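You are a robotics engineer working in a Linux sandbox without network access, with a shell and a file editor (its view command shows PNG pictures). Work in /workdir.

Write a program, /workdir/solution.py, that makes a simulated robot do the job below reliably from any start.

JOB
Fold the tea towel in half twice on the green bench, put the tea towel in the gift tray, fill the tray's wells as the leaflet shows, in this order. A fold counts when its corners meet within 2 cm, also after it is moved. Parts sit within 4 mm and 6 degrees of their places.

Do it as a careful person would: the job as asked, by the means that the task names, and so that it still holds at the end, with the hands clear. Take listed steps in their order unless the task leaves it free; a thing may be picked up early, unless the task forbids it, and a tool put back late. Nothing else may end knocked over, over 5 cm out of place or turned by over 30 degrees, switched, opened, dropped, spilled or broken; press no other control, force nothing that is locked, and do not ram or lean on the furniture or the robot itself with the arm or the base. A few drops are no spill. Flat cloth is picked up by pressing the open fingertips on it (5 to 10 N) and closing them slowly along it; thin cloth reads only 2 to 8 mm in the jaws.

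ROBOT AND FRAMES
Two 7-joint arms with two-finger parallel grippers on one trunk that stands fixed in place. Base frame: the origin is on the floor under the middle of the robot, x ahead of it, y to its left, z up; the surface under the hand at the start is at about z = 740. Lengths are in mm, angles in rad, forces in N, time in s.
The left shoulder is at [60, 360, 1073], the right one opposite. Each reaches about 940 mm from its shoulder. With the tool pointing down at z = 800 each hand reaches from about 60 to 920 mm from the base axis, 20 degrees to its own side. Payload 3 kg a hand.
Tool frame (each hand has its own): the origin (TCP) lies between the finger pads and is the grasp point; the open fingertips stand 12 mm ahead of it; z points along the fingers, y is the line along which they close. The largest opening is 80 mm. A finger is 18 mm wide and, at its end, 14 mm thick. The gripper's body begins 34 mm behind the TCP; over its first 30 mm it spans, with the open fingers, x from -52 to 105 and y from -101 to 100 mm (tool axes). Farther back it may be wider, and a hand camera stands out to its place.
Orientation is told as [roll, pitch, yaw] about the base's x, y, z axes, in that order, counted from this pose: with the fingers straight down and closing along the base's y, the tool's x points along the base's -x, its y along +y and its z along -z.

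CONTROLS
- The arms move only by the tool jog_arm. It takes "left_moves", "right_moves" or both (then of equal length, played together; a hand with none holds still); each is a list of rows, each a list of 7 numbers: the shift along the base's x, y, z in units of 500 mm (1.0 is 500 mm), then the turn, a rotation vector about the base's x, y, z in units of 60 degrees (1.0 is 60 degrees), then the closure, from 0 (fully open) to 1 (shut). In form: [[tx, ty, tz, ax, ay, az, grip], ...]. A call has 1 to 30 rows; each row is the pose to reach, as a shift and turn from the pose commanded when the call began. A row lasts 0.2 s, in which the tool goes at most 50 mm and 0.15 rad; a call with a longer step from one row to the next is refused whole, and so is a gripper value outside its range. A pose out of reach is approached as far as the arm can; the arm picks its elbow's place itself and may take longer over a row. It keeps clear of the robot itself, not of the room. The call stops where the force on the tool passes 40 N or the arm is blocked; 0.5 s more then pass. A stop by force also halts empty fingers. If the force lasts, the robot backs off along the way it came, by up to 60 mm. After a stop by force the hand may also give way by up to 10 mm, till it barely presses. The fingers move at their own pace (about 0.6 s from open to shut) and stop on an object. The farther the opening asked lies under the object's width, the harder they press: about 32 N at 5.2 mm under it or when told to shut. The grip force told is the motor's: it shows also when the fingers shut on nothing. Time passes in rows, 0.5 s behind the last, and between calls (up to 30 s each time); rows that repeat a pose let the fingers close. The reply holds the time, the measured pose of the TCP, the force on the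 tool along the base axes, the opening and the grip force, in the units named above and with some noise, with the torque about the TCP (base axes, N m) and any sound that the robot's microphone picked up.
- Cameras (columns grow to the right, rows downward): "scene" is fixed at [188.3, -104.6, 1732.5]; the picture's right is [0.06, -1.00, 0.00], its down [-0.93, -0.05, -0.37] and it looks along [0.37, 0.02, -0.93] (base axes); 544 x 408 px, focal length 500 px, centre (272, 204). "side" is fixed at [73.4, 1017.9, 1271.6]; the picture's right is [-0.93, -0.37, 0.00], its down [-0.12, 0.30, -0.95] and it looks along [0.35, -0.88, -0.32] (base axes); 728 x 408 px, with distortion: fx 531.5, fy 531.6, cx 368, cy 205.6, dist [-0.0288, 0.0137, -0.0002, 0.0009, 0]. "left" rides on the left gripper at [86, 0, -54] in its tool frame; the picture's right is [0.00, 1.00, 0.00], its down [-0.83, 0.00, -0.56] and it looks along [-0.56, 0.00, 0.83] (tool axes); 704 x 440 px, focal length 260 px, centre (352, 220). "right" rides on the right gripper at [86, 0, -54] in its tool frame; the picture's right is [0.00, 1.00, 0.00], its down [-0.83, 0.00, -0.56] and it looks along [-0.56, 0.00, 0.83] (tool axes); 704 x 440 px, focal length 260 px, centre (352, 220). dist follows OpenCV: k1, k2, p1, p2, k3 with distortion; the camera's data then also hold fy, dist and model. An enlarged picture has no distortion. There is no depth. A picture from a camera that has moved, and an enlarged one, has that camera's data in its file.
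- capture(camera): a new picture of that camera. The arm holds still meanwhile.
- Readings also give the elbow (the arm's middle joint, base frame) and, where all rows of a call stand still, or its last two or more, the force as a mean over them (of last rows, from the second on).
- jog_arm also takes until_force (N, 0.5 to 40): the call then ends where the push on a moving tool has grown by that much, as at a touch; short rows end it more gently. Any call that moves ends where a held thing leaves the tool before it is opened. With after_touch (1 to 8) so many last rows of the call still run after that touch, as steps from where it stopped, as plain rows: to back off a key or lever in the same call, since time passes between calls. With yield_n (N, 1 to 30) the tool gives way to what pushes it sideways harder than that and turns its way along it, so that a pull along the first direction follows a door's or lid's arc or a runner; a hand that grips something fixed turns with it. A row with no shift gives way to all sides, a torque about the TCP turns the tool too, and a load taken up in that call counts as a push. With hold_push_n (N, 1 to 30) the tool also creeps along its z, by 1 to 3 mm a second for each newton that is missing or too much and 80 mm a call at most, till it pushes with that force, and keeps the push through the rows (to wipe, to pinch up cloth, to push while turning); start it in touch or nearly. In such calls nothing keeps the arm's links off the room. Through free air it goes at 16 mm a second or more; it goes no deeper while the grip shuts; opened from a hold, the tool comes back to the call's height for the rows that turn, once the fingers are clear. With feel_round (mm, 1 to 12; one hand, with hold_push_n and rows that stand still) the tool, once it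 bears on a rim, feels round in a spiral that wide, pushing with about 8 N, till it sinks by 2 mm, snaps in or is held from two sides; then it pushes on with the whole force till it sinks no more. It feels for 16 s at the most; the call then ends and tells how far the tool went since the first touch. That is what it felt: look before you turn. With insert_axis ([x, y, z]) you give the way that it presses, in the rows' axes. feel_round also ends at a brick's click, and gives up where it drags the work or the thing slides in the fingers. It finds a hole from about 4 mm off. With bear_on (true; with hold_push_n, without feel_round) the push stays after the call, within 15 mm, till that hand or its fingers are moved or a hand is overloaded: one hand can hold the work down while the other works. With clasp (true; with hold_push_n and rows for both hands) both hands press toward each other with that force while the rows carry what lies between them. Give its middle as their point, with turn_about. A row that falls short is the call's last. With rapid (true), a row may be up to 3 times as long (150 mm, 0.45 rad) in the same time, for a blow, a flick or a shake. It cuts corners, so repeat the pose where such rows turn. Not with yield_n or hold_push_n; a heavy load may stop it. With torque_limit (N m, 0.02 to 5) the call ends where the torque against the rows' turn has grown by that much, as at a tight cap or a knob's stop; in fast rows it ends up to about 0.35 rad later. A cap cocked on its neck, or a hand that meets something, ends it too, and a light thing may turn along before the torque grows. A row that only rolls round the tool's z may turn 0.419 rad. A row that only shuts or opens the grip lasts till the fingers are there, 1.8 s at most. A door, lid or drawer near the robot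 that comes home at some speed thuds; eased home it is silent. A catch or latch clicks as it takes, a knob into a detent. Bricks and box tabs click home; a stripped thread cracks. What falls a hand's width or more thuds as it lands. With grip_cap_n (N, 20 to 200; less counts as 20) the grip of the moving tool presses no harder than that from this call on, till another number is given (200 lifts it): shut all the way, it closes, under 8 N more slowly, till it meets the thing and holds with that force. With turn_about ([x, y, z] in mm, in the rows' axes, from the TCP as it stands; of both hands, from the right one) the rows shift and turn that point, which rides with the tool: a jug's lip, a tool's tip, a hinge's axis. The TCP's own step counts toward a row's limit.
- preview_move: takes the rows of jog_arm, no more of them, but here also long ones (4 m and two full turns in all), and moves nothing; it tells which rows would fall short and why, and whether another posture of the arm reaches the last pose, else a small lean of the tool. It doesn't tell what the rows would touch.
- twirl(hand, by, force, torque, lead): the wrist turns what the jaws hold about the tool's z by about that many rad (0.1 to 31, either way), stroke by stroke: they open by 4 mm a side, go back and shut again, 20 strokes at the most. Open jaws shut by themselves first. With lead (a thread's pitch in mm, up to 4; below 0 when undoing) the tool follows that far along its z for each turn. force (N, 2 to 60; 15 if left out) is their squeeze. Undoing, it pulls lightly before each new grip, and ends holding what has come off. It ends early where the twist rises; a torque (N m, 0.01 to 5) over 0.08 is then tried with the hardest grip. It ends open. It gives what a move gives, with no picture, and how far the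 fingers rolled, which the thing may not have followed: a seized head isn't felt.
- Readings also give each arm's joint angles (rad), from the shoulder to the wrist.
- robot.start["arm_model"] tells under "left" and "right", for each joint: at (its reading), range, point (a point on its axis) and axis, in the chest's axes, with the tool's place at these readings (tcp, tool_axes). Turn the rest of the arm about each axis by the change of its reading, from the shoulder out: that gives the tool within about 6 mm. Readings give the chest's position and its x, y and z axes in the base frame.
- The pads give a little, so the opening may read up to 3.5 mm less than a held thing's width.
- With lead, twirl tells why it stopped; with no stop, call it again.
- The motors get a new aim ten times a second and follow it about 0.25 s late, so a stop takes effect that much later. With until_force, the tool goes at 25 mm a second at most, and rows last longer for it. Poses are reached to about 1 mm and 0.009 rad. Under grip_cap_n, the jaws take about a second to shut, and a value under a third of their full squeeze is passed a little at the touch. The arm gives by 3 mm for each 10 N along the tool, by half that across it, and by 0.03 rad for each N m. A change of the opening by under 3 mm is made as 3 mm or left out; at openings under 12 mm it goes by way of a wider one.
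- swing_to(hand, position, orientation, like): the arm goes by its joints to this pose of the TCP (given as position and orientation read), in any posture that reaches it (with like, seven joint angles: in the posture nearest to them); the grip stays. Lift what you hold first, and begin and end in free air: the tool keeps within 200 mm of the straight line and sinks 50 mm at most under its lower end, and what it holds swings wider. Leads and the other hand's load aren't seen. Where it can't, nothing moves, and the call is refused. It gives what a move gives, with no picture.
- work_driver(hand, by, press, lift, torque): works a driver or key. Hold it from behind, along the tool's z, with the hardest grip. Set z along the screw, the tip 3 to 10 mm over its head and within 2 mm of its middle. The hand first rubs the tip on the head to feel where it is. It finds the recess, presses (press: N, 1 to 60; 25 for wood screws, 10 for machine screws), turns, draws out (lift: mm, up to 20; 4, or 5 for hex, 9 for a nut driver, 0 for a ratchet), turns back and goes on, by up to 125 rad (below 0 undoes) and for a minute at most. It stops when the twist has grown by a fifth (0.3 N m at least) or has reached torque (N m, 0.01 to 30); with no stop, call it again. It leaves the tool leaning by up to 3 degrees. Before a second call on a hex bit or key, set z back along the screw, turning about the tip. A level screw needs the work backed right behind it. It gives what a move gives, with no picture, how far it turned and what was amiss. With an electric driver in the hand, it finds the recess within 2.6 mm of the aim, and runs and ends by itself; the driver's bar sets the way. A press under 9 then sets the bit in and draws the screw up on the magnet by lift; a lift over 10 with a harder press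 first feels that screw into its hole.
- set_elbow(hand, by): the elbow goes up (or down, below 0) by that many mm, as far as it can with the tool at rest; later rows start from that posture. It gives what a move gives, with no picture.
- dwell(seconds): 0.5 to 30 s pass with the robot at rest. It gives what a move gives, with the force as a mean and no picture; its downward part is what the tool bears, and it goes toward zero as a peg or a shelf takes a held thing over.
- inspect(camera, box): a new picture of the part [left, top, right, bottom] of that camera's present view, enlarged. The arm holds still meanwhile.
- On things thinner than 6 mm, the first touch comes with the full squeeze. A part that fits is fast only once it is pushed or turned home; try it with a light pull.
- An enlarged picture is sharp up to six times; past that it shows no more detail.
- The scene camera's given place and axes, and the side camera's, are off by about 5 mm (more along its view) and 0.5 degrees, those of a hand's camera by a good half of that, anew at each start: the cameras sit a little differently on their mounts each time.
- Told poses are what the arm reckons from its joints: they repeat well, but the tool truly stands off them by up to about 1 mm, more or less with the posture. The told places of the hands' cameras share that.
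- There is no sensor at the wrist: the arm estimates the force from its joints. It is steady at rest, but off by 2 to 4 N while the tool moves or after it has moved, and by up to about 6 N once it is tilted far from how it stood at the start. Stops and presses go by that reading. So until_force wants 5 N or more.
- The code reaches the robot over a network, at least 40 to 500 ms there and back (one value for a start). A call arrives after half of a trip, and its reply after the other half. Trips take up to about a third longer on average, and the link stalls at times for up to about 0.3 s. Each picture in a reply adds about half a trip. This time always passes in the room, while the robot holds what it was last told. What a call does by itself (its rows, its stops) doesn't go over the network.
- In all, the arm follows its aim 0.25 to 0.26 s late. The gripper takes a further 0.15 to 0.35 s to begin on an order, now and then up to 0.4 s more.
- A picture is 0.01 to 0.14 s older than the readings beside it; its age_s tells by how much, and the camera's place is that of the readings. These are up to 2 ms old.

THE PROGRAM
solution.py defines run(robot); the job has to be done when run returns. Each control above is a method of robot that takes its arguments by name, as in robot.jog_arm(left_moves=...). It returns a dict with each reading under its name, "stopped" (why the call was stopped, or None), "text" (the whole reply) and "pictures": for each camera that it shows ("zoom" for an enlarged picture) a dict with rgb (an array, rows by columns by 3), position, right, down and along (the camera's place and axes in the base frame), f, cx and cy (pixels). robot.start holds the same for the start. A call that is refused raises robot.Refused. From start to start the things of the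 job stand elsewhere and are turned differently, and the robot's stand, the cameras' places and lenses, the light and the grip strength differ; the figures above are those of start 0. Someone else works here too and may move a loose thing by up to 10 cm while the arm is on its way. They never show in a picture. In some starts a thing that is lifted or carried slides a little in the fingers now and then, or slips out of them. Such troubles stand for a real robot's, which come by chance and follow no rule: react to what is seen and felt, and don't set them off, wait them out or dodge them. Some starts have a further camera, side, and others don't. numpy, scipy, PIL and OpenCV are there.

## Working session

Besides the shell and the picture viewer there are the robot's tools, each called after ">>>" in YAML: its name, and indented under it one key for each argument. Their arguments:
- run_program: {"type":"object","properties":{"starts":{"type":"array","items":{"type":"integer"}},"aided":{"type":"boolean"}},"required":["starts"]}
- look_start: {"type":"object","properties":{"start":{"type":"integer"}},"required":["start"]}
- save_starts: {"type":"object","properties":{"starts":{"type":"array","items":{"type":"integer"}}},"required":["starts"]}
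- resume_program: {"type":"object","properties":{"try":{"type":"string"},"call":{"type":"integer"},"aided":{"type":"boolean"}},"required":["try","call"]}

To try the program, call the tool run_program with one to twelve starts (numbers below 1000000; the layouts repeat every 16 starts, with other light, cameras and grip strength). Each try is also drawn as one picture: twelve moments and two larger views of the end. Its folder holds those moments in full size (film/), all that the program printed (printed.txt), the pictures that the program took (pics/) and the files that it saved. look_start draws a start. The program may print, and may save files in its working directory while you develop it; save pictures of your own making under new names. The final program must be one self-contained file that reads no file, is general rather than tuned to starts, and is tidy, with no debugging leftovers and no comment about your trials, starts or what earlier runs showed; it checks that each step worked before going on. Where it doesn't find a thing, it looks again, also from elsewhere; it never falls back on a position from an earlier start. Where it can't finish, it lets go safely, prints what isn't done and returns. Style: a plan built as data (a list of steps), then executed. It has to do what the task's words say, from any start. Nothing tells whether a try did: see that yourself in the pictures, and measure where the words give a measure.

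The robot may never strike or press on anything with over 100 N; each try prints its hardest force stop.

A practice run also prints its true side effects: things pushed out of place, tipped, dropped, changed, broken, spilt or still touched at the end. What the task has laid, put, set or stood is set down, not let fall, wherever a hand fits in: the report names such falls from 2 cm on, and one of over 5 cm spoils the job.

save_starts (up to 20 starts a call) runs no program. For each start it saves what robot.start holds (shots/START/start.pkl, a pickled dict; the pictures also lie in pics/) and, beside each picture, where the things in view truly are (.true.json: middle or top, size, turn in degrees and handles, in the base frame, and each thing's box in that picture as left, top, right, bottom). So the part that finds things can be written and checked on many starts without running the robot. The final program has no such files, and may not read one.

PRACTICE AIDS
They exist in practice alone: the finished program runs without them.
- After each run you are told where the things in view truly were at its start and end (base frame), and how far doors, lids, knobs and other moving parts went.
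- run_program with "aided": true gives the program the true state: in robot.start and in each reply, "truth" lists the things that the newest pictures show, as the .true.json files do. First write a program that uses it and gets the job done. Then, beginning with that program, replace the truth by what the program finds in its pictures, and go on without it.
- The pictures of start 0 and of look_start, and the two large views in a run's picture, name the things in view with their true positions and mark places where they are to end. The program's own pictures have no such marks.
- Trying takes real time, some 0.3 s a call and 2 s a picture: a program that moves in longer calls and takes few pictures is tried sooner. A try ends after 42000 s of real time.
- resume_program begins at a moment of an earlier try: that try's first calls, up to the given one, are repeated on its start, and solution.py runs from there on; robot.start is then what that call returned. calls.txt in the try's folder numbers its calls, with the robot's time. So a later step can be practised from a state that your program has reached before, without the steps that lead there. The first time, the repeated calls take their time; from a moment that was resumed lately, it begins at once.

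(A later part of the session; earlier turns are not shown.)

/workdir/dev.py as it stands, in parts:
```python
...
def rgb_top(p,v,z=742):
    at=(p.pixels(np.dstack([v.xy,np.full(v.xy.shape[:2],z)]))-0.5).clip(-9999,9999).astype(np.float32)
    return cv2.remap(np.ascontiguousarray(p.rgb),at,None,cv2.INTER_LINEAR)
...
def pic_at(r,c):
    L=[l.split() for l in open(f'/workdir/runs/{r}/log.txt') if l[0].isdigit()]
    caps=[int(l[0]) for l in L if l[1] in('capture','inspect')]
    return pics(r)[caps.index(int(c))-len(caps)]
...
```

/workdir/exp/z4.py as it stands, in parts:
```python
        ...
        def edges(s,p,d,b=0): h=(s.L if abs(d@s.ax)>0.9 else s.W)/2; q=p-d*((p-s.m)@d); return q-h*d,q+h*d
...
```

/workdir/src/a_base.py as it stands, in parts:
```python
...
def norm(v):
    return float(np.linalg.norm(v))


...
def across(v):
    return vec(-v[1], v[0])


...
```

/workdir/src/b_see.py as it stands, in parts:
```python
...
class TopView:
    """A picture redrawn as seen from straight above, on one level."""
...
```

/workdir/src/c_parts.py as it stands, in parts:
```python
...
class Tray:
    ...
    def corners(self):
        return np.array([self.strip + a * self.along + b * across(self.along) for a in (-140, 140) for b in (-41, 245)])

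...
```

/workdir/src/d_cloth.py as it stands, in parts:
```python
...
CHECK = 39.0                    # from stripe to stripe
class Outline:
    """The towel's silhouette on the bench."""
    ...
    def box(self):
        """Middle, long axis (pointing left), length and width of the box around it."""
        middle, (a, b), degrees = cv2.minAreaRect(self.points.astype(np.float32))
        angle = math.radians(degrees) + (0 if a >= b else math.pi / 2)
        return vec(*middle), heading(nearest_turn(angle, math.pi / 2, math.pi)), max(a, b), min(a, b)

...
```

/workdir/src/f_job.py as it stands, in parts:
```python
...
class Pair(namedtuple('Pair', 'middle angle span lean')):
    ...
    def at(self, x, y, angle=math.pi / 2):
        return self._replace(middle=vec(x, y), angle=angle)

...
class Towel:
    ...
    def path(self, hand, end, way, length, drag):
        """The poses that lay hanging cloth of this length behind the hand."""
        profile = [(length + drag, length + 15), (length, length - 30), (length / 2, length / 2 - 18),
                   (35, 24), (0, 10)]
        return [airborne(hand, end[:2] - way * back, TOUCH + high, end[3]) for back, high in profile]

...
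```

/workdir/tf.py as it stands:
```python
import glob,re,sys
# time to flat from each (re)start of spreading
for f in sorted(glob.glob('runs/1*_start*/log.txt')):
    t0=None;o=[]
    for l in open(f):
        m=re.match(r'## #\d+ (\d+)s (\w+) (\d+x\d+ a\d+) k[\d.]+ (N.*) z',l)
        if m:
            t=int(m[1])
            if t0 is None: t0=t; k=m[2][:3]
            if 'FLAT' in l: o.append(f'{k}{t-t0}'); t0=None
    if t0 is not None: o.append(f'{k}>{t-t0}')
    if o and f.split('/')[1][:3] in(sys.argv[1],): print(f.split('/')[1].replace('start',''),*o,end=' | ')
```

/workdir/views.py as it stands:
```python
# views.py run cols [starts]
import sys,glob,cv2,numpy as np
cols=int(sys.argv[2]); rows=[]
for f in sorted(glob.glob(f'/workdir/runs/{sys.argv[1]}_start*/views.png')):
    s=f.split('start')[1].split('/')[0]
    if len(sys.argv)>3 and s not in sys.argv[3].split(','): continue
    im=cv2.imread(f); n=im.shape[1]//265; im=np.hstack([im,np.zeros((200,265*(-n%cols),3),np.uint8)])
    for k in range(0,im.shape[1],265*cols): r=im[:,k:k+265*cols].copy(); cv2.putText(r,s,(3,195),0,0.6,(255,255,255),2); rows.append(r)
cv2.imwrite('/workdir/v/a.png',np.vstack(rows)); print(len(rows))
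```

```bash
cd /workdir && cat > ch.py <<'E'
from dev import *
def firsts(pat):
  for d in sorted(glob.glob(pat)):
    if not os.path.exists(d+'/log.txt'): continue
    r=d[5:]; L=open(d+'/log.txt').read().split('\n'); cor=None; flat=None
    for i,l in enumerate(L[:-1]):
        if L[i+1].startswith('      ['): cor=np.array([m.split() for m in re.findall(r'\[([^\]]*)\]',L[i+1])],float)
        if 'FLAT' in l: flat=cor; n=int(l.split()[1][1:])
        if re.search(r's first \d+x\d+ +GAPS',l) and flat is not None: yield r,n,flat,int(l.split()[1][1:]),cor; flat=None
if __name__=='__main__':
  o=[]
  for r,n,f,m,c in firsts('runs/1[3-6][0-9]_start*'):
    a,b=f[1]-f[0],f[3]-f[0]; ch=int(np.sign(a[0]*b[1]-a[1]*b[0])); i=np.argsort(c[:,1]); R,Lf=[sorted(k,key=lambda j:f[j,1]) for k in (i[:2],i[2:])]
    off=[(c[k[np.argmax(c[k,2])]]-c[k[np.argmin(c[k,2])]]).astype(int).tolist() for k in (R,Lf)]
    upper='left' if c[R[1],2]>c[R[0],2] else 'right'
    o.append(f"{ch:2} c0 {'NF'[int(f[0,0]>f[:,0].mean())]}{'RL'[int(f[0,1]>f[:,1].mean())]} {upper} {off} {r[:3]}:{r[9:]}#{n}")
  print('\n'.join(sorted(o)))
E
python ch.py
```

```text
 1 c0 FL left [[-1, 5, 2], [2, 0, 6]] 159:109#385
 1 c0 FL left [[-3, 9, 4], [0, 6, 2]] 159:103#264
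 1 c0 FL left [[0, 2, 3], [0, 0, 8]] 159:105#341
 1 c0 FL left [[0, 4, 3], [0, 2, 7]] 135:97#177
 1 c0 FL left [[1, -1, 2], [1, -1, 2]] 162:115#281
 1 c0 FL left [[1, 2, 2], [-3, 3, 3]] 159:102#238
 1 c0 FL left [[1, 3, 7], [2, 1, 1]] 159:114#388
 1 c0 FL left [[2, 4, 10], [3, -3, 1]] 159:111#309
 1 c0 FL left [[2, 4, 9], [-1, 3, 2]] 159:107#520
 1 c0 FL left [[2, 6, 1], [3, 1, 2]] 159:102#429
 1 c0 FL left [[3, 8, 10], [1, 5, 3]] 162:124#553
 1 c0 FL left [[3, 8, 18], [-1, 2, 9]] 135:98#349
 1 c0 NR left [[-1, -1, 4], [-2, -2, 11]] 135:91#201
 1 c0 NR left [[-1, -2, 1], [2, -2, 2]] 162:123#223
 1 c0 NR left [[-1, -3, 2], [-11, 6, 15]] 135:94#252
 1 c0 NR left [[-1, 5, 4], [-3, 1, 12]] 135:95#330
 1 c0 NR left [[-2, 5, 4], [-4, 4, 10]] 135:85#367
 1 c0 NR left [[-5, 3, 18], [0, 2, 2]] 135:87#340
 1 c0 NR left [[0, 0, 2], [1, -2, 6]] 159:109#221
 1 c0 NR left [[0, 0, 2], [1, -3, 1]] 162:119#224
 1 c0 NR left [[0, 1, 7], [3, -5, 2]] 162:117#197
 1 c0 NR left [[0, 2, 2], [-3, 3, 6]] 135:96#216
 1 c0 NR left [[0, 3, 1], [0, 0, 5]] 135:85#234
 1 c0 NR left [[0, 3, 2], [1, 0, 9]] 162:126#225
 1 c0 NR left [[0, 3, 3], [-1, 1, 1]] 162:121#229
 1 c0 NR left [[0, 4, 3], [-1, 1, 3]] 162:117#411
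 1 c0 NR left [[1, 5, 5], [2, 4, 9]] 159:110#450
 1 c0 NR left [[7, 11, 20], [1, 2, 9]] 135:100#483
-1 c0 FR left [[-1, -4, 1], [1, -6, 12]] 159:107#251
-1 c0 FR left [[-1, -5, 3], [0, -4, 2]] 162:125#356
-1 c0 FR left [[-1, -8, 3], [3, -8, 6]] 159:101#484
-1 c0 FR left [[-7, -8, 11], [-3, -8, 6]] 135:96#604
-1 c0 FR left [[0, -4, 4], [0, -1, 6]] 162:122#198
-1 c0 FR left [[0, -5, 1], [1, -3, 1]] 162:120#273
-1 c0 FR left [[0, -6, 2], [-1, -5, 8]] 135:98#244
-1 c0 FR left [[0, -6, 2], [0, -6, 5]] 159:104#249
-1 c0 FR left [[0, -7, 1], [-3, -5, 2]] 162:126#435
-1 c0 FR left [[1, -3, 1], [2, -3, 3]] 159:106#416
-1 c0 FR left [[1, -3, 3], [3, -4, 2]] 159:108#452
-1 c0 FR left [[1, -4, 8], [-1, -3, 4]] 135:100#229
-1 c0 FR left [[1, -7, 5], [0, -7, 8]] 159:114#228
-1 c0 FR left [[1, -9, 2], [8, -18, 22]] 162:122#410
-1 c0 FR left [[2, -4, 2], [2, -4, 2]] 159:110#267
-1 c0 NL left [[-5, -4, 8], [-1, -3, 2]] 135:92#295
-1 c0 NL left [[0, 3, 4], [1, 1, 7]] 162:124#294
-1 c0 NL left [[1, -2, 5], [-1, -2, 5]] 159:104#435
-1 c0 NL left [[1, -4, 2], [1, -3, 2]] 159:108#295
-1 c0 NL left [[1, -9, 4], [12, 11, 1]] 162:118#275
```

```bash
cd /workdir && cat > t1.py <<'E'
from ch import *
o=[]; ims={}
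for r,n,f,m,c in firsts('runs/1[3-6][0-9]_start*'):
    a,b=f[1]-f[0],f[3]-f[0]; ch=int(np.sign(a[0]*b[1]-a[1]*b[0])); k='NF'[int(f[0,0]>f[:,0].mean())]+'RL'[int(f[0,1]>f[:,1].mean())]
    g=lambda q:(lambda s,d:norm(q[s.argmax()]-q[s.argmin()])-norm(q[d.argmax()]-q[d.argmin()]))(q[:,0]+q[:,1],q[:,0]-q[:,1])
    try: p=P(pic_at(r,n))
    except Exception: continue
    mid=f[:,:2].mean(0); v=TopView(p,mid-(200,265),mid+(200,265),step=1.5); O=Outline(v)
    o.append((k,round(g(f[:,:2])),round(g(O.corners())))); ims[k]=up(rgb_top(p,v),k)[:266,:353]
for k in ims: print(k,[x[1:] for x in o if x[0]==k])
cv2.imwrite('v/a.png',np.hstack([ims[k] for k in ('FL','NR','FR','NL')])[...,::-1])
E
python t1.py
```

```text
FR [(1, -1), (-7, -4), (-5, 4), (-10, -2), (-5, -6), (-6, -6), (-4, 4), (-4, -2), (-3, -4), (-8, 0), (-9, -7), (-1, -2), (-19, -4), (-11, -10), (-2, -2)]
NR [(18, 17), (4, 8), (4, 13), (5, 5), (-2, 0), (11, 3), (6, 7), (7, 13), (-2, 5), (16, 15), (-5, -4), (4, 10), (-4, 3), (4, 5), (-5, 3), (2, 8)]
NL [(-9, -8), (-7, -9), (-6, -9), (1, -1), (2, 3)]
FL [(5, 5), (13, 14), (13, 15), (11, 11), (8, 6), (2, 9), (13, 8), (3, 8), (2, -3), (2, 3), (1, -1), (15, 17)]
```

View /workdir/v/a.png

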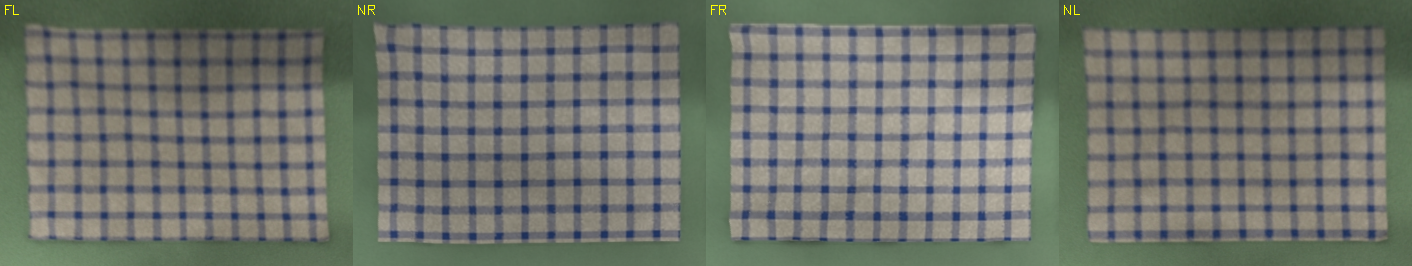

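```bash
cd /workdir && cat > t1.py <<'E'
from ch import *
o=[]
def ph(O,ax):
    m=O.box()[0]; out=[]
    for s in np.linspace(-90,90,5):
        a,b=O.edges(m+s*across(ax),ax,40); t=np.arange(-117,117.); pts=(a+b)/2+t[:,None]*ax+np.linspace(-20,20,11)[:,None,None]*across(ax)
        out.append(O.view.at(O.view.blue,pts).mean(0)@np.exp(2j*math.pi*t/CHECK))
    return np.angle(sum(out))*CHECK/2/math.pi
for r,n,f,m,c in firsts('runs/1[3-6][0-9]_start*'):
    k='NF'[int(f[0,0]>f[:,0].mean())]+'RL'[int(f[0,1]>f[:,1].mean())]
    p=P(pic_at(r,n)); mid=f[:,:2].mean(0); v=TopView(p,mid-(200,265),mid+(200,265),step=1.5); O=Outline(v); ax=O.box()[1]
    b=v.blue[O.mask]-v.blue[O.mask].mean(); q=[round(np.angle(b@np.exp(2j*math.pi/CHECK*(O.points-O.middle)@a))*CHECK/2/math.pi) for a in (ax,across(ax))]
    o.append((k,f'{ph(O,ax):.0f},{ph(O,across(ax)):.0f}',f'{q[0]},{q[1]}'))
for j in 1,2:
  for k in 'FL','NR','FR','NL': print(k,' '.join(x[j] for x in o if x[0]==k))
E
python t1.py
```

```text
FL -5,4 -5,5 -7,5 -4,6 -5,5 -7,5 -7,6 -5,5 -5,7 -7,6 -6,6 -6,6
NR 5,-6 5,-6 6,-7 5,-5 6,-6 4,-7 6,-6 5,-6 6,-6 5,-5 6,-7 6,-7 6,-6 7,-7 5,-6 7,-6
FR 5,7 4,5 4,6 6,6 5,6 5,5 5,6 6,4 5,6 5,5 4,6 5,4 4,4 6,5 5,5
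NL -6,-6 -7,-6 -7,-6 -5,-8 -6,-6
FL -6,5 -6,6 -8,6 -6,6 -5,5 -7,6 -7,6 -6,5 -5,6 -7,7 -6,7 -6,6
NR 4,-5 5,-6 5,-6 5,-5 6,-6 4,-6 6,-5 5,-6 6,-5 5,-5 6,-7 5,-7 6,-6 6,-7 5,-6 7,-5
FR 6,7 4,5 4,6 6,7 5,7 5,6 5,7 6,5 5,7 5,6 5,7 4,5 4,5 5,6 5,6
NL -5,-6 -7,-6 -7,-6 -6,-7 -6,-6
```

```bash
cd /workdir && python tf.py 162; cat > sq.py <<'E'
import glob,re,sys
A=dict(open_out='O',turn_over='T',lay_afresh='A',shake_out='K',smooth='S',open_dog_ears='D',start='|',second='|',tray='|',first='|')
for f in sorted(glob.glob(f'runs/{sys.argv[1]}_start*/log.txt')):
    o=''
    for l in open(f):
        m=re.match(r'## #(\d+) (\d+)s (\w+) (\d+)x(\d+) a(\d+) k([\d.]+)',l)
        if m: o+=A[m[3]]+('' if A[m[3]]=='|' else m[6])+('* ' if 'FLAT' in l else ' ')
        if 'While spreading' in l: o+='! '
    print(f.split('/')[1][-3:],o)
E
python sq.py 162; python sq.py 159
```

```text
162_115 sta455 | 162_116 sta>1097 | 162_117 sta166 tra325 | 162_118 sta273 | 162_119 sta267 tra>534 | 162_120 sta448 | 162_121 sta304 tra>637 | 162_122 sta244 tra318 | 162_123 sta251 tra630 | 162_124 sta382 sec466 sec>0 | 162_125 sta599 | 162_126 sta276 tra391 | 115 | O92 A104 S103 T78 A105* 
116 | O91 A104 S103 T78 A105 S103 T78 A104 S105 T78 A105 S103 T78 A105 S103 T78 A105 S104 
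117 | O91 A102* | K26 O96 A102 S102* 
118 | O94 A102* 
119 | O87 A104* | K20 K20 K18 K17 K29 O94 
120 | ! O46 O86 A104 S105 T78 A105* 
121 | O91 A103* | K26 O92 A97 S96 T72 O46 
122 | O98 A104* | K34 O84 A104* 
123 | O95 A103* | K25 O54 O82 A97 S100 T75 A104 S102* 
124 | O97 A103 S103 T77 D77 A104 S102* | K29 O35 O89 A102 S101* | 
125 | O80 T67 ! O43 O94 A103* 
126 | O97 A104* | K26 O97 A104* 
101 | O81 A92 O41 O88 A103 S102 T77 A104* | 
102 | O84 T69 A103* | K24 O92 A103* 
103 | O88 A103* | K31 O46 O44 O87 
104 | O85 A103 S104 T78 A104* | K31 K32 O88 A104 S102* 
105 | O80 A92 O92 A103* | O19 K17 K21 K21 K25 O51 
106 | O87 A94 S93 T69 O86 A103* 
107 | O89 A103 S103 T78 A105* | K29 O100 A104 S104 T79 A104 S103 T78 D77 A104 S104 T78 A105 S104* 
108 | O95 A104* | K25 O95 A104* | K30 K28 O82 
109 | O95 A104* | K28 O88 A103* 
110 | O88 A98 S97 T77 A104* | O83 A103 S102* 
111 | O77 A104 S103 T78 A105* 
114 | O90 A102* | K25 O97 A103 S101 T76 A103* | O94 
```

```bash
cd /workdir && grep -E '^## .* k[0-9]' runs/162_start116/log.txt | cut -c4-100; grep -E "passed its limit" runs/162_start{116,124}/log.txt | sed -E 's/runs.162_start//; s/.log.txt//; s/jog_arm //; s/ t=.*row ([0-9]+) \(([lr]).*limit at ([0-9]+).*/ \2 \3/'; python views.py 162 6 116,119,121
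```

```text
#90 203s start 306x204 a31 k3.2 N356 F359 R121 L131 z[7,0,0,0] 
#207 537s open_out 478x303 a91 k2.4 N6 F19 R47 L54 z[6,9,0,0] 
#226 588s lay_afresh 462x331 a104 k2.4 N5 F-3 R-2 L4 z[5,11,0,0] 
#237 609s smooth 462x330 a103 k2.3 N-4 F1 R-3 L1 z[5,9,0,1] 
#252 653s turn_over 462x251 a78 k2.2 N-1 F-0 R161 L156 z[9,0,9,11] 
#272 706s lay_afresh 463x333 a105 k2.3 N3 F-7 R-3 L-7 z[12,1,0,0] 
#291 744s smooth 461x331 a103 k2.4 N-2 F-4 R-1 L-4 z[11,0,0,0] 
#306 786s turn_over 463x251 a78 k2.1 N-6 F-1 R152 L158 z[3,9,12,1] 
#325 838s lay_afresh 465x333 a104 k2.3 N1 F-7 R-3 L-3 z[4,9,0,3] 
#344 875s smooth 465x332 a105 k2.3 N-4 F-8 R-4 L-5 z[5,9,0,4] 
#358 920s turn_over 462x251 a78 k2.2 N-6 F-1 R160 L153 z[10,0,8,11] 
#377 980s lay_afresh 462x334 a105 k2.3 N-0 F-6 R-3 L-6 z[10,0,0,0] 
#396 1017s smooth 468x330 a103 k2.3 N-4 F-5 R-3 L-5 z[9,0,0,0] 
#411 1065s turn_over 461x251 a78 k2.1 N-5 F-4 R153 L158 z[3,9,11,1] 
#435 1132s lay_afresh 464x333 a105 k2.3 N-1 F-7 R-5 L-4 z[4,9,0,3] 
#454 1170s smooth 466x330 a103 k2.2 N1 F-6 R-3 L-4 z[6,9,0,4] 
#468 1210s turn_over 463x252 a78 k2.2 N-6 F-2 R158 L154 z[9,0,8,11] 
#486 1262s lay_afresh 464x332 a105 k2.3 N0 F-8 R-3 L-5 z[11,0,0,0] 
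#505 1300s smooth 463x333 a104 k2.4 N-3 F-6 R-3 L-5 z[10,0,0,0] 
116:212 take_hold>pleat>press l 71
116:242 take_hold>pleat>press l 55
116:257 take_hold>pleat>press l 67
116:296 take_hold>pleat>press l 59
116:393 smooth>iron>press l 48
116:401 take_hold>pleat>press l 59
116:416 take_hold>pleat>press l 70
116:421 take_hold>pleat>press l 62
116:458 take_hold>pleat>press l 55
124:235 take_hold>pleat>press l 51
124:260 take_hold>pleat>press l 61
124:520 take_hold>pleat>press l 56
10
```

View /workdir/v/a.png

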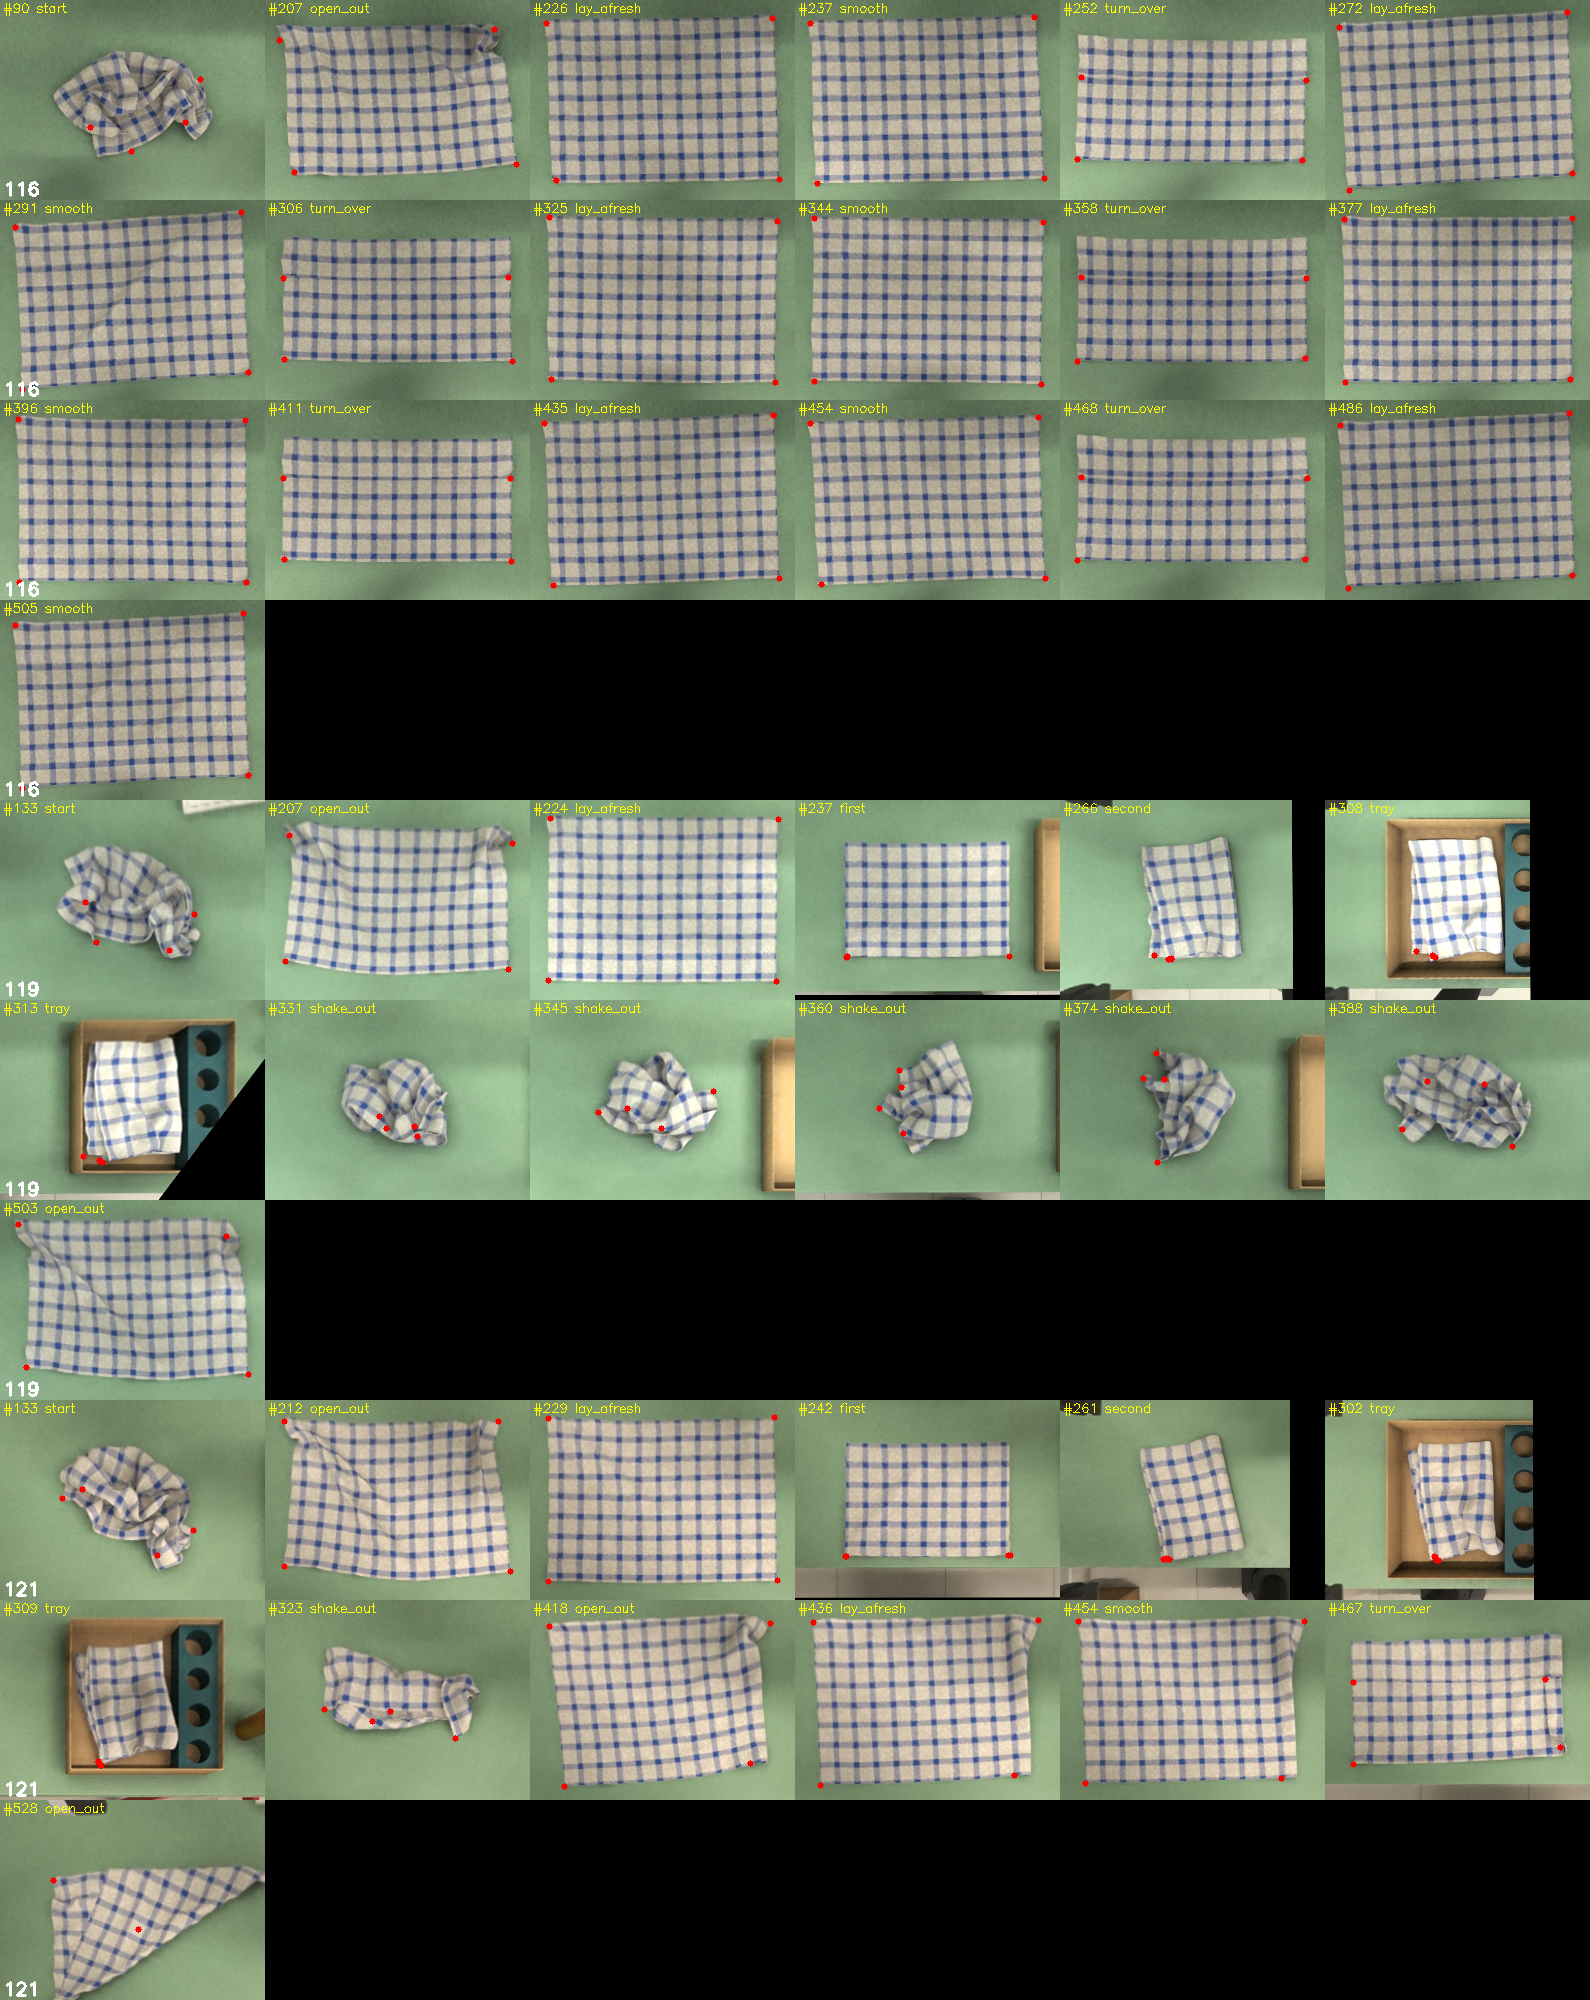

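```bash
cd /workdir; wc -l src/*.py; cat src/a_base.py src/b_see.py
```

```text
  238 src/a_base.py
  141 src/b_see.py
  121 src/c_parts.py
  115 src/d_cloth.py
   56 src/e_cell.py
  534 src/f_job.py
  122 src/g_fold.py
  221 src/h_pack.py
  120 src/i_plan.py
 1668 total
"""Fold the tea towel twice, lay it in the gift tray and fill the tray's wells.

Lengths are in mm and angles in rad, in the base frame.  A pose is the vector
[x, y, z, yaw, lean_x, lean_y]: the hand is turned by yaw about the vertical
and its fingers then swing from straight down towards (lean_x, lean_y).
"""
import contextlib
import functools
import itertools
import math
from collections import Counter, namedtuple

import cv2
import numpy as np
from scipy import ndimage, optimize, signal, sparse
from scipy.sparse.csgraph import dijkstra
from scipy.spatial.transform import Rotation

HANDS = ('left', 'right')
SHOULDER = {'left': np.array([60.0, 360.0]), 'right': np.array([60.0, -360.0])}
BENCH = 740.0           # height of the bench top
TOUCH = BENCH + 13      # height of the TCP with the fingertips on the bench
REACH = 765.0           # from the shoulder, fingers straight down on the bench
WRIST_TRAVEL = 2.65     # to either side of its middle
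FINGERS_DOWN = np.diag([-1.0, 1.0, -1.0])


class Trouble(Exception):
    """A step did not have the effect that it should have."""


# ---------------------------------------------------------------- geometry

def vec(*values):
    return np.array(values, float)


def norm(v):
    return float(np.linalg.norm(v))


def unit(v):
    return np.asarray(v, float) / max(norm(v), 1e-9)


def heading(angle):
    return vec(math.cos(angle), math.sin(angle))


def angle_of(v):
    return math.atan2(v[1], v[0])


def across(v):
    return vec(-v[1], v[0])


def nearest_turn(angle, to, period=2 * math.pi):
    return angle + period * round((to - angle) / period)


def pose(xy, z, yaw=0.0, lean=(0.0, 0.0)):
    return vec(xy[0], xy[1], z, yaw, lean[0], lean[1])


def shifted(p, dx=0.0, dy=0.0, dz=0.0):
    return p + vec(dx, dy, dz, 0, 0, 0)


def at_height(p, z):
    return shifted(p, dz=z - p[2])


def tool_axes(p):
    turn = Rotation.from_rotvec([p[5], -p[4], 0]) * Rotation.from_rotvec([0, 0, p[3]])
    return turn.as_matrix() @ FINGERS_DOWN


def read_axes(orientation):
    return Rotation.from_euler('xyz', orientation).as_matrix() @ FINGERS_DOWN


def reach_limits(z):
    """How near to and far from its shoulder a hand gets at this height, fingers straight down."""
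    return (np.interp(z, [760, 830, 980, 1100], [250, 325, 325, 200]),
            np.interp(z, [900, 1100, 1250, 1350], [REACH, 735, 665, 595]))


def within_reach(hand, p):
    out = p[:2] - SHOULDER[hand]
    nearest, farthest = reach_limits(p[2])
    return nearest - 25 < norm(out) - 170 * p[4:] @ unit(out) < farthest + 5


def airborne(hand, xy, z, yaw=0.0, lean=(0.0, 0.0)):
    """A pose that leans further outwards or inwards as far as the arm needs to get there."""
    out = np.asarray(xy, float) - SHOULDER[hand]
    wrist = norm(out) - 200 * unit(out) @ lean
    more = np.clip((wrist - np.clip(wrist, *reach_limits(z))) / 200, -0.5, 0.7)
    most = np.interp(norm(out), [290, 560, 800], [0.05, 0.42, 1.2]) + max(0.0, z - 770) / 600
    return pose(xy, z, yaw, lean + unit(out) * min(more, most - unit(out) @ lean))


def raised(hand, p, z):
    return airborne(hand, p[:2], z, p[3], p[4:])


def easy_yaw(hand, xy):
    """The yaw that has the wrist in the middle of its travel."""
    return angle_of(np.asarray(xy)[:2] - SHOULDER[hand]) + (-0.785 if hand == 'left' else 0.785)


# ---------------------------------------------------------------- the robot

def rows_for(change, step):
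    """How many rows a change of pose takes."""
    return math.ceil(max(norm(change[:3]) / step, (abs(change[3]) + norm(change[4:])) / 0.14, 1) - 1e-6)


class Arms:
    """Moves the hands along poses and keeps their latest readings."""

    def __init__(self, robot):
        self.robot = robot
        self.reading = dict(robot.start)
        self.aim = {hand: pose((0, 0), 0) for hand in HANDS}
        self.aim = {hand: self.measured(hand) for hand in HANDS}
        self.opening = {hand: 80.0 if self.width(hand) > 40 else 0.0 for hand in HANDS}

    def width(self, hand):
        return float(self.reading[hand + '_width'])

    def holds(self, hand):
        return self.opening[hand] == 0 and self.width(hand) > 0.6

    def force(self, hand):
        return np.array(self.reading[hand + '_ft_force'], float)

    def measured(self, hand):
        axes = read_axes(self.reading[hand + '_orientation'])
        lean = unit(axes[:2, 2]) * math.acos(min(1.0, -axes[2, 2]))
        rest = Rotation.from_rotvec([-lean[1], lean[0], 0]).as_matrix() @ axes
        yaw = nearest_turn(angle_of(-rest[:2, 0]), self.aim[hand][3])
        return vec(*self.reading[hand + '_position'], yaw, *lean)

    def as_moves(self, steps):
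        """The robot's form of steps, which maps a hand to its rows, each a pose and an opening."""
        moves = {}
        for hand, rows in steps.items():
            start = self.aim[hand]
            back = tool_axes(start).T
            moves[hand + '_moves'] = [
                [*map(float, (p[:3] - start[:3]) / 500),
                 *map(float, Rotation.from_matrix(tool_axes(p) @ back).as_rotvec() / (math.pi / 3)),
                 float(np.clip(1 - opening / 80, 0, 1))]
                for p, opening in rows]
        return moves

    def can_follow(self, hand, way):
        return 'short' not in self.robot.preview_move(**self.as_moves({hand: [(p, 0) for p in way]}))['text']

    def jog(self, steps, **options):
        reply = self.robot.jog_arm(**self.as_moves(steps), **options)
        self.reading.update(reply)
        cut_short = reply['stopped'] or 'hold_push_n' in options or 'out of reach' in reply['text']
        for hand, rows in steps.items():
            self.aim[hand], self.opening[hand] = rows[-1][0].copy(), rows[-1][1]
            here = self.measured(hand)
            if 'hold_push_n' in options:
                self.aim[hand] = shifted(here, dz=-0.3 * max(0.0, self.force(hand)[2]))
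            elif cut_short or norm(here[:3] - self.aim[hand][:3]) > 8:
                self.aim[hand] = here
        return reply['stopped']

    def move(self, step=45.0, rest=0, opening=None, options=None, **ways):
        """Takes each named hand through its poses, together; tells what stopped them."""
        ways = {hand: [self.aim[hand], *np.atleast_2d(way)] for hand, way in ways.items()}
        rows = {hand: [] for hand in ways}
        for leg in range(1, len(next(iter(ways.values())))):
            spans = [way[leg] - way[leg - 1] for way in ways.values()]
            count = max(rows_for(span, step) for span in spans)
            for hand, span in zip(ways, spans):
                rows[hand] += [ways[hand][leg - 1] + span * (i + 1) / count for i in range(count)]
        for hand in rows:
            width = self.opening[hand] if opening is None else opening
            rows[hand] = [(p, width) for p in rows[hand] + rows[hand][-1:] * rest]
        while any(rows.values()):
            count = min(30, *(self.rows_in_one_call(hand, rows[hand]) for hand in rows))
            stopped = self.jog({hand: rows[hand][:count] for hand in rows}, **(options or {}))
            if stopped:
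                return stopped
            rows = {hand: rows[hand][count:] for hand in rows}
            if any(left and rows_for(left[0][0] - self.aim[hand], 49) > 1 for hand, left in rows.items()):
                return 'out of reach'
        return None

    def rows_in_one_call(self, hand, rows):
        turned = [abs(p[3] - self.aim[hand][3]) > 2.6 for p, _ in rows]
        return turned.index(True) if any(turned) else len(rows)

    def go(self, within=12.0, **how):
        """A move that has to arrive."""
        stopped = self.move(**how)
        for hand in HANDS:
            if hand in how:
                miss = norm(self.measured(hand)[:3] - np.atleast_2d(how[hand])[-1][:3])
                if miss > within:
                    raise Trouble(f'the {hand} hand stayed {miss:.0f} mm short: {stopped}')

    def rise(self, by, *hands):
        self.move(**{hand: raised(hand, self.aim[hand], self.aim[hand][2] + by) for hand in hands})

    def swing(self, hand, target):
        """Goes by the joints to a pose in free air, into the posture with the elbow straight up."""
        orientation = Rotation.from_matrix(tool_axes(target) @ FINGERS_DOWN).as_euler('xyz')
        mirror, bearing = -1 if hand == 'left' else 1, angle_of(target[:2] - SHOULDER[hand])
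        with contextlib.suppress(self.robot.Refused):
            self.reading.update(self.robot.swing_to(
                hand=hand, position=target[:3].tolist(), orientation=orientation.tolist(),
                like=[mirror * bearing, -0.2, 0, 2.2, 0, 1.1, float(mirror * (bearing - target[3]))]))
            self.aim[hand] = target.copy()
            self.aim[hand] = self.measured(hand)

    def untwist(self, *hands, most=0.6):
        """Brings back elbows that have wandered round to the side; the hands have to be in free air."""
        for hand in hands:
            if abs(self.reading[hand + '_joint angles'][2]) > most:
                self.swing(hand, self.aim[hand])

    def raise_elbows(self, *hands):
        """Does the same for elbows that have only begun to wander, with the hands at rest."""
        for hand in hands:
            if abs(self.reading[hand + '_joint angles'][2]) > 0.25:
                with contextlib.suppress(self.robot.Refused):
                    self.reading.update(self.robot.set_elbow(hand=hand, by=200))

    def set_jaws(self, opening, *hands, **options):
        self.jog({hand: [(self.aim[hand], opening)] for hand in hands}, **options)


# ---------------------------------------------------------------- pictures

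class Picture:
    """A hand camera's picture, with colours measured against the bench's green."""

    def __init__(self, data, opening=80.0, cast=None, mount=np.zeros(6)):
        self.told = np.array([data[key] for key in ('position', 'right', 'down', 'along')], float)
        self.remount(mount)
        self.f, self.centre = float(data['f']), vec(data['cx'], data['cy'])
        self.rgb = np.asarray(data['rgb'])[..., :3]
        red, green, blue = np.log(cv2.GaussianBlur(self.rgb.astype(np.float32), (0, 0), 0.7) + 5).T
        self.colours = np.stack([(red + green + blue) / 3, green - (red + blue) / 2, blue - red]).T.copy()
        bench = (np.abs(self.colours[..., 1] - 0.21) < 0.08) & (np.abs(self.colours[..., 2] + 0.05) < 0.25)
        if cast is None or bench.mean() > 0.15:
            cast = np.median(self.colours[bench], axis=0) - vec(0, 0.21, 0) if bench.any() else vec(4.6, 0, 0)
        self.cast = cast
        self.colours -= cast.astype(np.float32)
        rows, columns = np.indices(self.rgb.shape[:2])
        side, low = np.abs(columns - self.centre[0]) / self.f, (rows - self.centre[1]) / self.f
        fingers = (low > 0.27) & (side > opening / 200 - 0.04) & (side < opening / 200 + 0.8 * low)
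        self.clear = (~fingers & (low < 0.78)).astype(np.float32)

    def remount(self, mount):
        """Corrects the camera's told place by a shift and a turn in its own axes."""
        self.position = self.told[0] + mount[:3] @ self.told[1:]
        self.axes = Rotation.from_rotvec(mount[3:]).as_matrix() @ self.told[1:]

    def pixels(self, points):
        seen = (np.asarray(points, float) - self.position) @ self.axes.T
        return self.centre + self.f * seen[..., :2] / np.maximum(seen[..., 2:], 1e-3)

    def on_level(self, pixels, z):
        rays = (np.asarray(pixels, float) - self.centre) / self.f @ self.axes[:2] + self.axes[2]
        return (self.position + rays * (z - self.position[2]) / rays[..., 2:])[..., :2]

    def sample(self, xy, z):
        """Lightness, greenness, blueness and visibility at a 2-d array of places."""
        points = np.concatenate([xy, np.broadcast_to(z, xy.shape[:-1])[..., None]], axis=-1)
        at = np.clip(self.pixels(points) - 0.5, -9999, 9999).astype(np.float32)
        colours = cv2.remap(self.colours, at, None, cv2.INTER_LINEAR)
        return (*colours.transpose(2, 0, 1), cv2.remap(self.clear, at, None, cv2.INTER_LINEAR) > 0.99)


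class TopView:
    """A picture redrawn as seen from straight above, on one level."""

    def __init__(self, picture, low, high, z=BENCH + 2, step=2.0):
        self.low, self.step = np.asarray(low, float), step
        self.xy = np.stack(np.meshgrid(np.arange(low[0], high[0], step),
                                       np.arange(low[1], high[1], step), indexing='ij'), axis=-1)
        self.light, self.green, self.blue, self.seen = picture.sample(self.xy, z)

    def disc(self, radius):
        size = 2 * max(1, round(radius / self.step)) + 1
        return cv2.getStructuringElement(cv2.MORPH_ELLIPSE, (size, size))

    def grow(self, mask, by):
        change = cv2.dilate if by > 0 else cv2.erode
        return change(mask.astype(np.uint8), self.disc(abs(by))) > 0

    def at(self, layer, xy):
        index = np.round((np.asarray(xy) - self.low) / self.step).astype(int)
        index = np.clip(index, 0, np.array(layer.shape) - 1)
        return layer[index[..., 0], index[..., 1]]

    def highest(self, layer, radius):
        return cv2.dilate(layer, self.disc(radius))

    def easiest_track(self, toil, start, end):
        """The places along the way from start to end over which the least toil adds up."""
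        index = np.arange(toil.size).reshape(toil.shape)
        places = self.xy.reshape(-1, 2)
        here = np.repeat(index[:-1, 1:-1].ravel(), 4)
        there = here + np.resize([1, toil.shape[1] - 1, toil.shape[1], toil.shape[1] + 1], len(here))
        costs = np.linalg.norm(places[here] - places[there], axis=1) * (toil.flat[here] + toil.flat[there])
        _, onwards = dijkstra(sparse.csr_matrix((costs, (here, there)), shape=(toil.size, toil.size)),
                              directed=False, indices=self.at(index, end), return_predecessors=True)
        track = [self.at(index, start)]
        while onwards[track[-1]] >= 0:
            track.append(onwards[track[-1]])
        return np.array([start, *ndimage.gaussian_filter1d(places[track], 2, axis=0)[1:-1], end])

    def bench(self):
        return self.seen & (np.abs(self.green - 0.21) < 0.09) & (np.abs(self.blue) < 0.2)

    def circles(self, radius):
        """How much of a circle's edge shows around each place: 1 for all the way round."""
        edges = sum((ndimage.sobel(layer, 0) + 1j * ndimage.sobel(layer, 1)) ** 2
                    for layer in (self.light, 2 * self.green, self.blue)) / (8 * self.step) ** 2
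        edges *= self.seen / (np.abs(edges) + 0.02 ** 2)
        steps = np.arange(-round(radius / self.step) - 3, round(radius / self.step) + 4) * self.step
        offsets = steps[:, None] + 1j * steps
        ring = np.exp(-((np.abs(offsets) - radius) / self.step) ** 2)
        return signal.fftconvolve(edges, ring / ring.sum() * np.exp(-2j * np.angle(offsets)), 'same').real

    def share(self, mask, radius):
        """The part of a disc around each place that the mask covers."""
        disc = self.disc(radius).astype(np.float32)
        return cv2.filter2D(mask.astype(np.float32), -1, disc / disc.sum())

    def towel(self):
        """The largest patch that is not green and is crossed by blue stripes."""
        plain = self.seen & (self.green < 0.105) & (self.blue > -0.4)
        white = ndimage.minimum_filter(np.where(plain, self.blue, 9), round(30 / self.step))
        stripes = plain & (self.blue > 0.06) & (self.blue > white + 0.14) & (white < 0.08)
        stripes = self.grow(self.grow(stripes, -1), 1)
        woven = self.grow(self.grow(stripes, 32), -8)
        patches, count = ndimage.label(self.grow(self.grow(plain & woven, -2), 2))
        if not count:
            return patches > 0
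        best = np.argmax(ndimage.sum(stripes, patches, range(1, count + 1))) + 1
        return ndimage.binary_fill_holes(self.grow(self.grow(patches == best, 4), -4))


def find_bench(pictures):
    """The x of the bench's near edge and the y of its left and right edges."""
    views = [TopView(p, (100, -1000), (1000, 1000), BENCH, 4.0) for p in pictures]
    patches, count = ndimage.label(views[0].grow(np.any([v.bench() for v in views], axis=0), -4))
    if not count:
        raise Trouble('the green bench is not in view')
    top = patches == np.argmax(np.bincount(patches.ravel())[1:]) + 1
    x, y = views[0].xy[:, 0, 0], views[0].xy[0, :, 1]
    near = np.median(x[top.argmax(axis=0)][top.any(axis=0)]) + 8
    front = top[(x > near + 20) & (x < near + 250)]
    return near, np.median(y[::-1][front[:, ::-1].argmax(axis=1)]) - 4, np.median(y[front.argmax(axis=1)]) + 2


def find_mount(sightings, z):
    """The camera's correction that makes all sightings (picture, pixel) of each mark agree."""
    def misfit(mount):
        gaps = [mount / np.repeat([8.0, 0.015], 3)]
        for mark in sightings:
            for picture, _ in mark:
                picture.remount(mount)
            places = np.array([picture.on_level(pixel, z) for picture, pixel in mark])
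            gaps.append((places - places.mean(axis=0)).ravel())
        return np.concatenate(gaps)

    return optimize.least_squares(misfit, np.zeros(6), x_scale=np.repeat([1, 0.002], 3), loss='soft_l1').x
```

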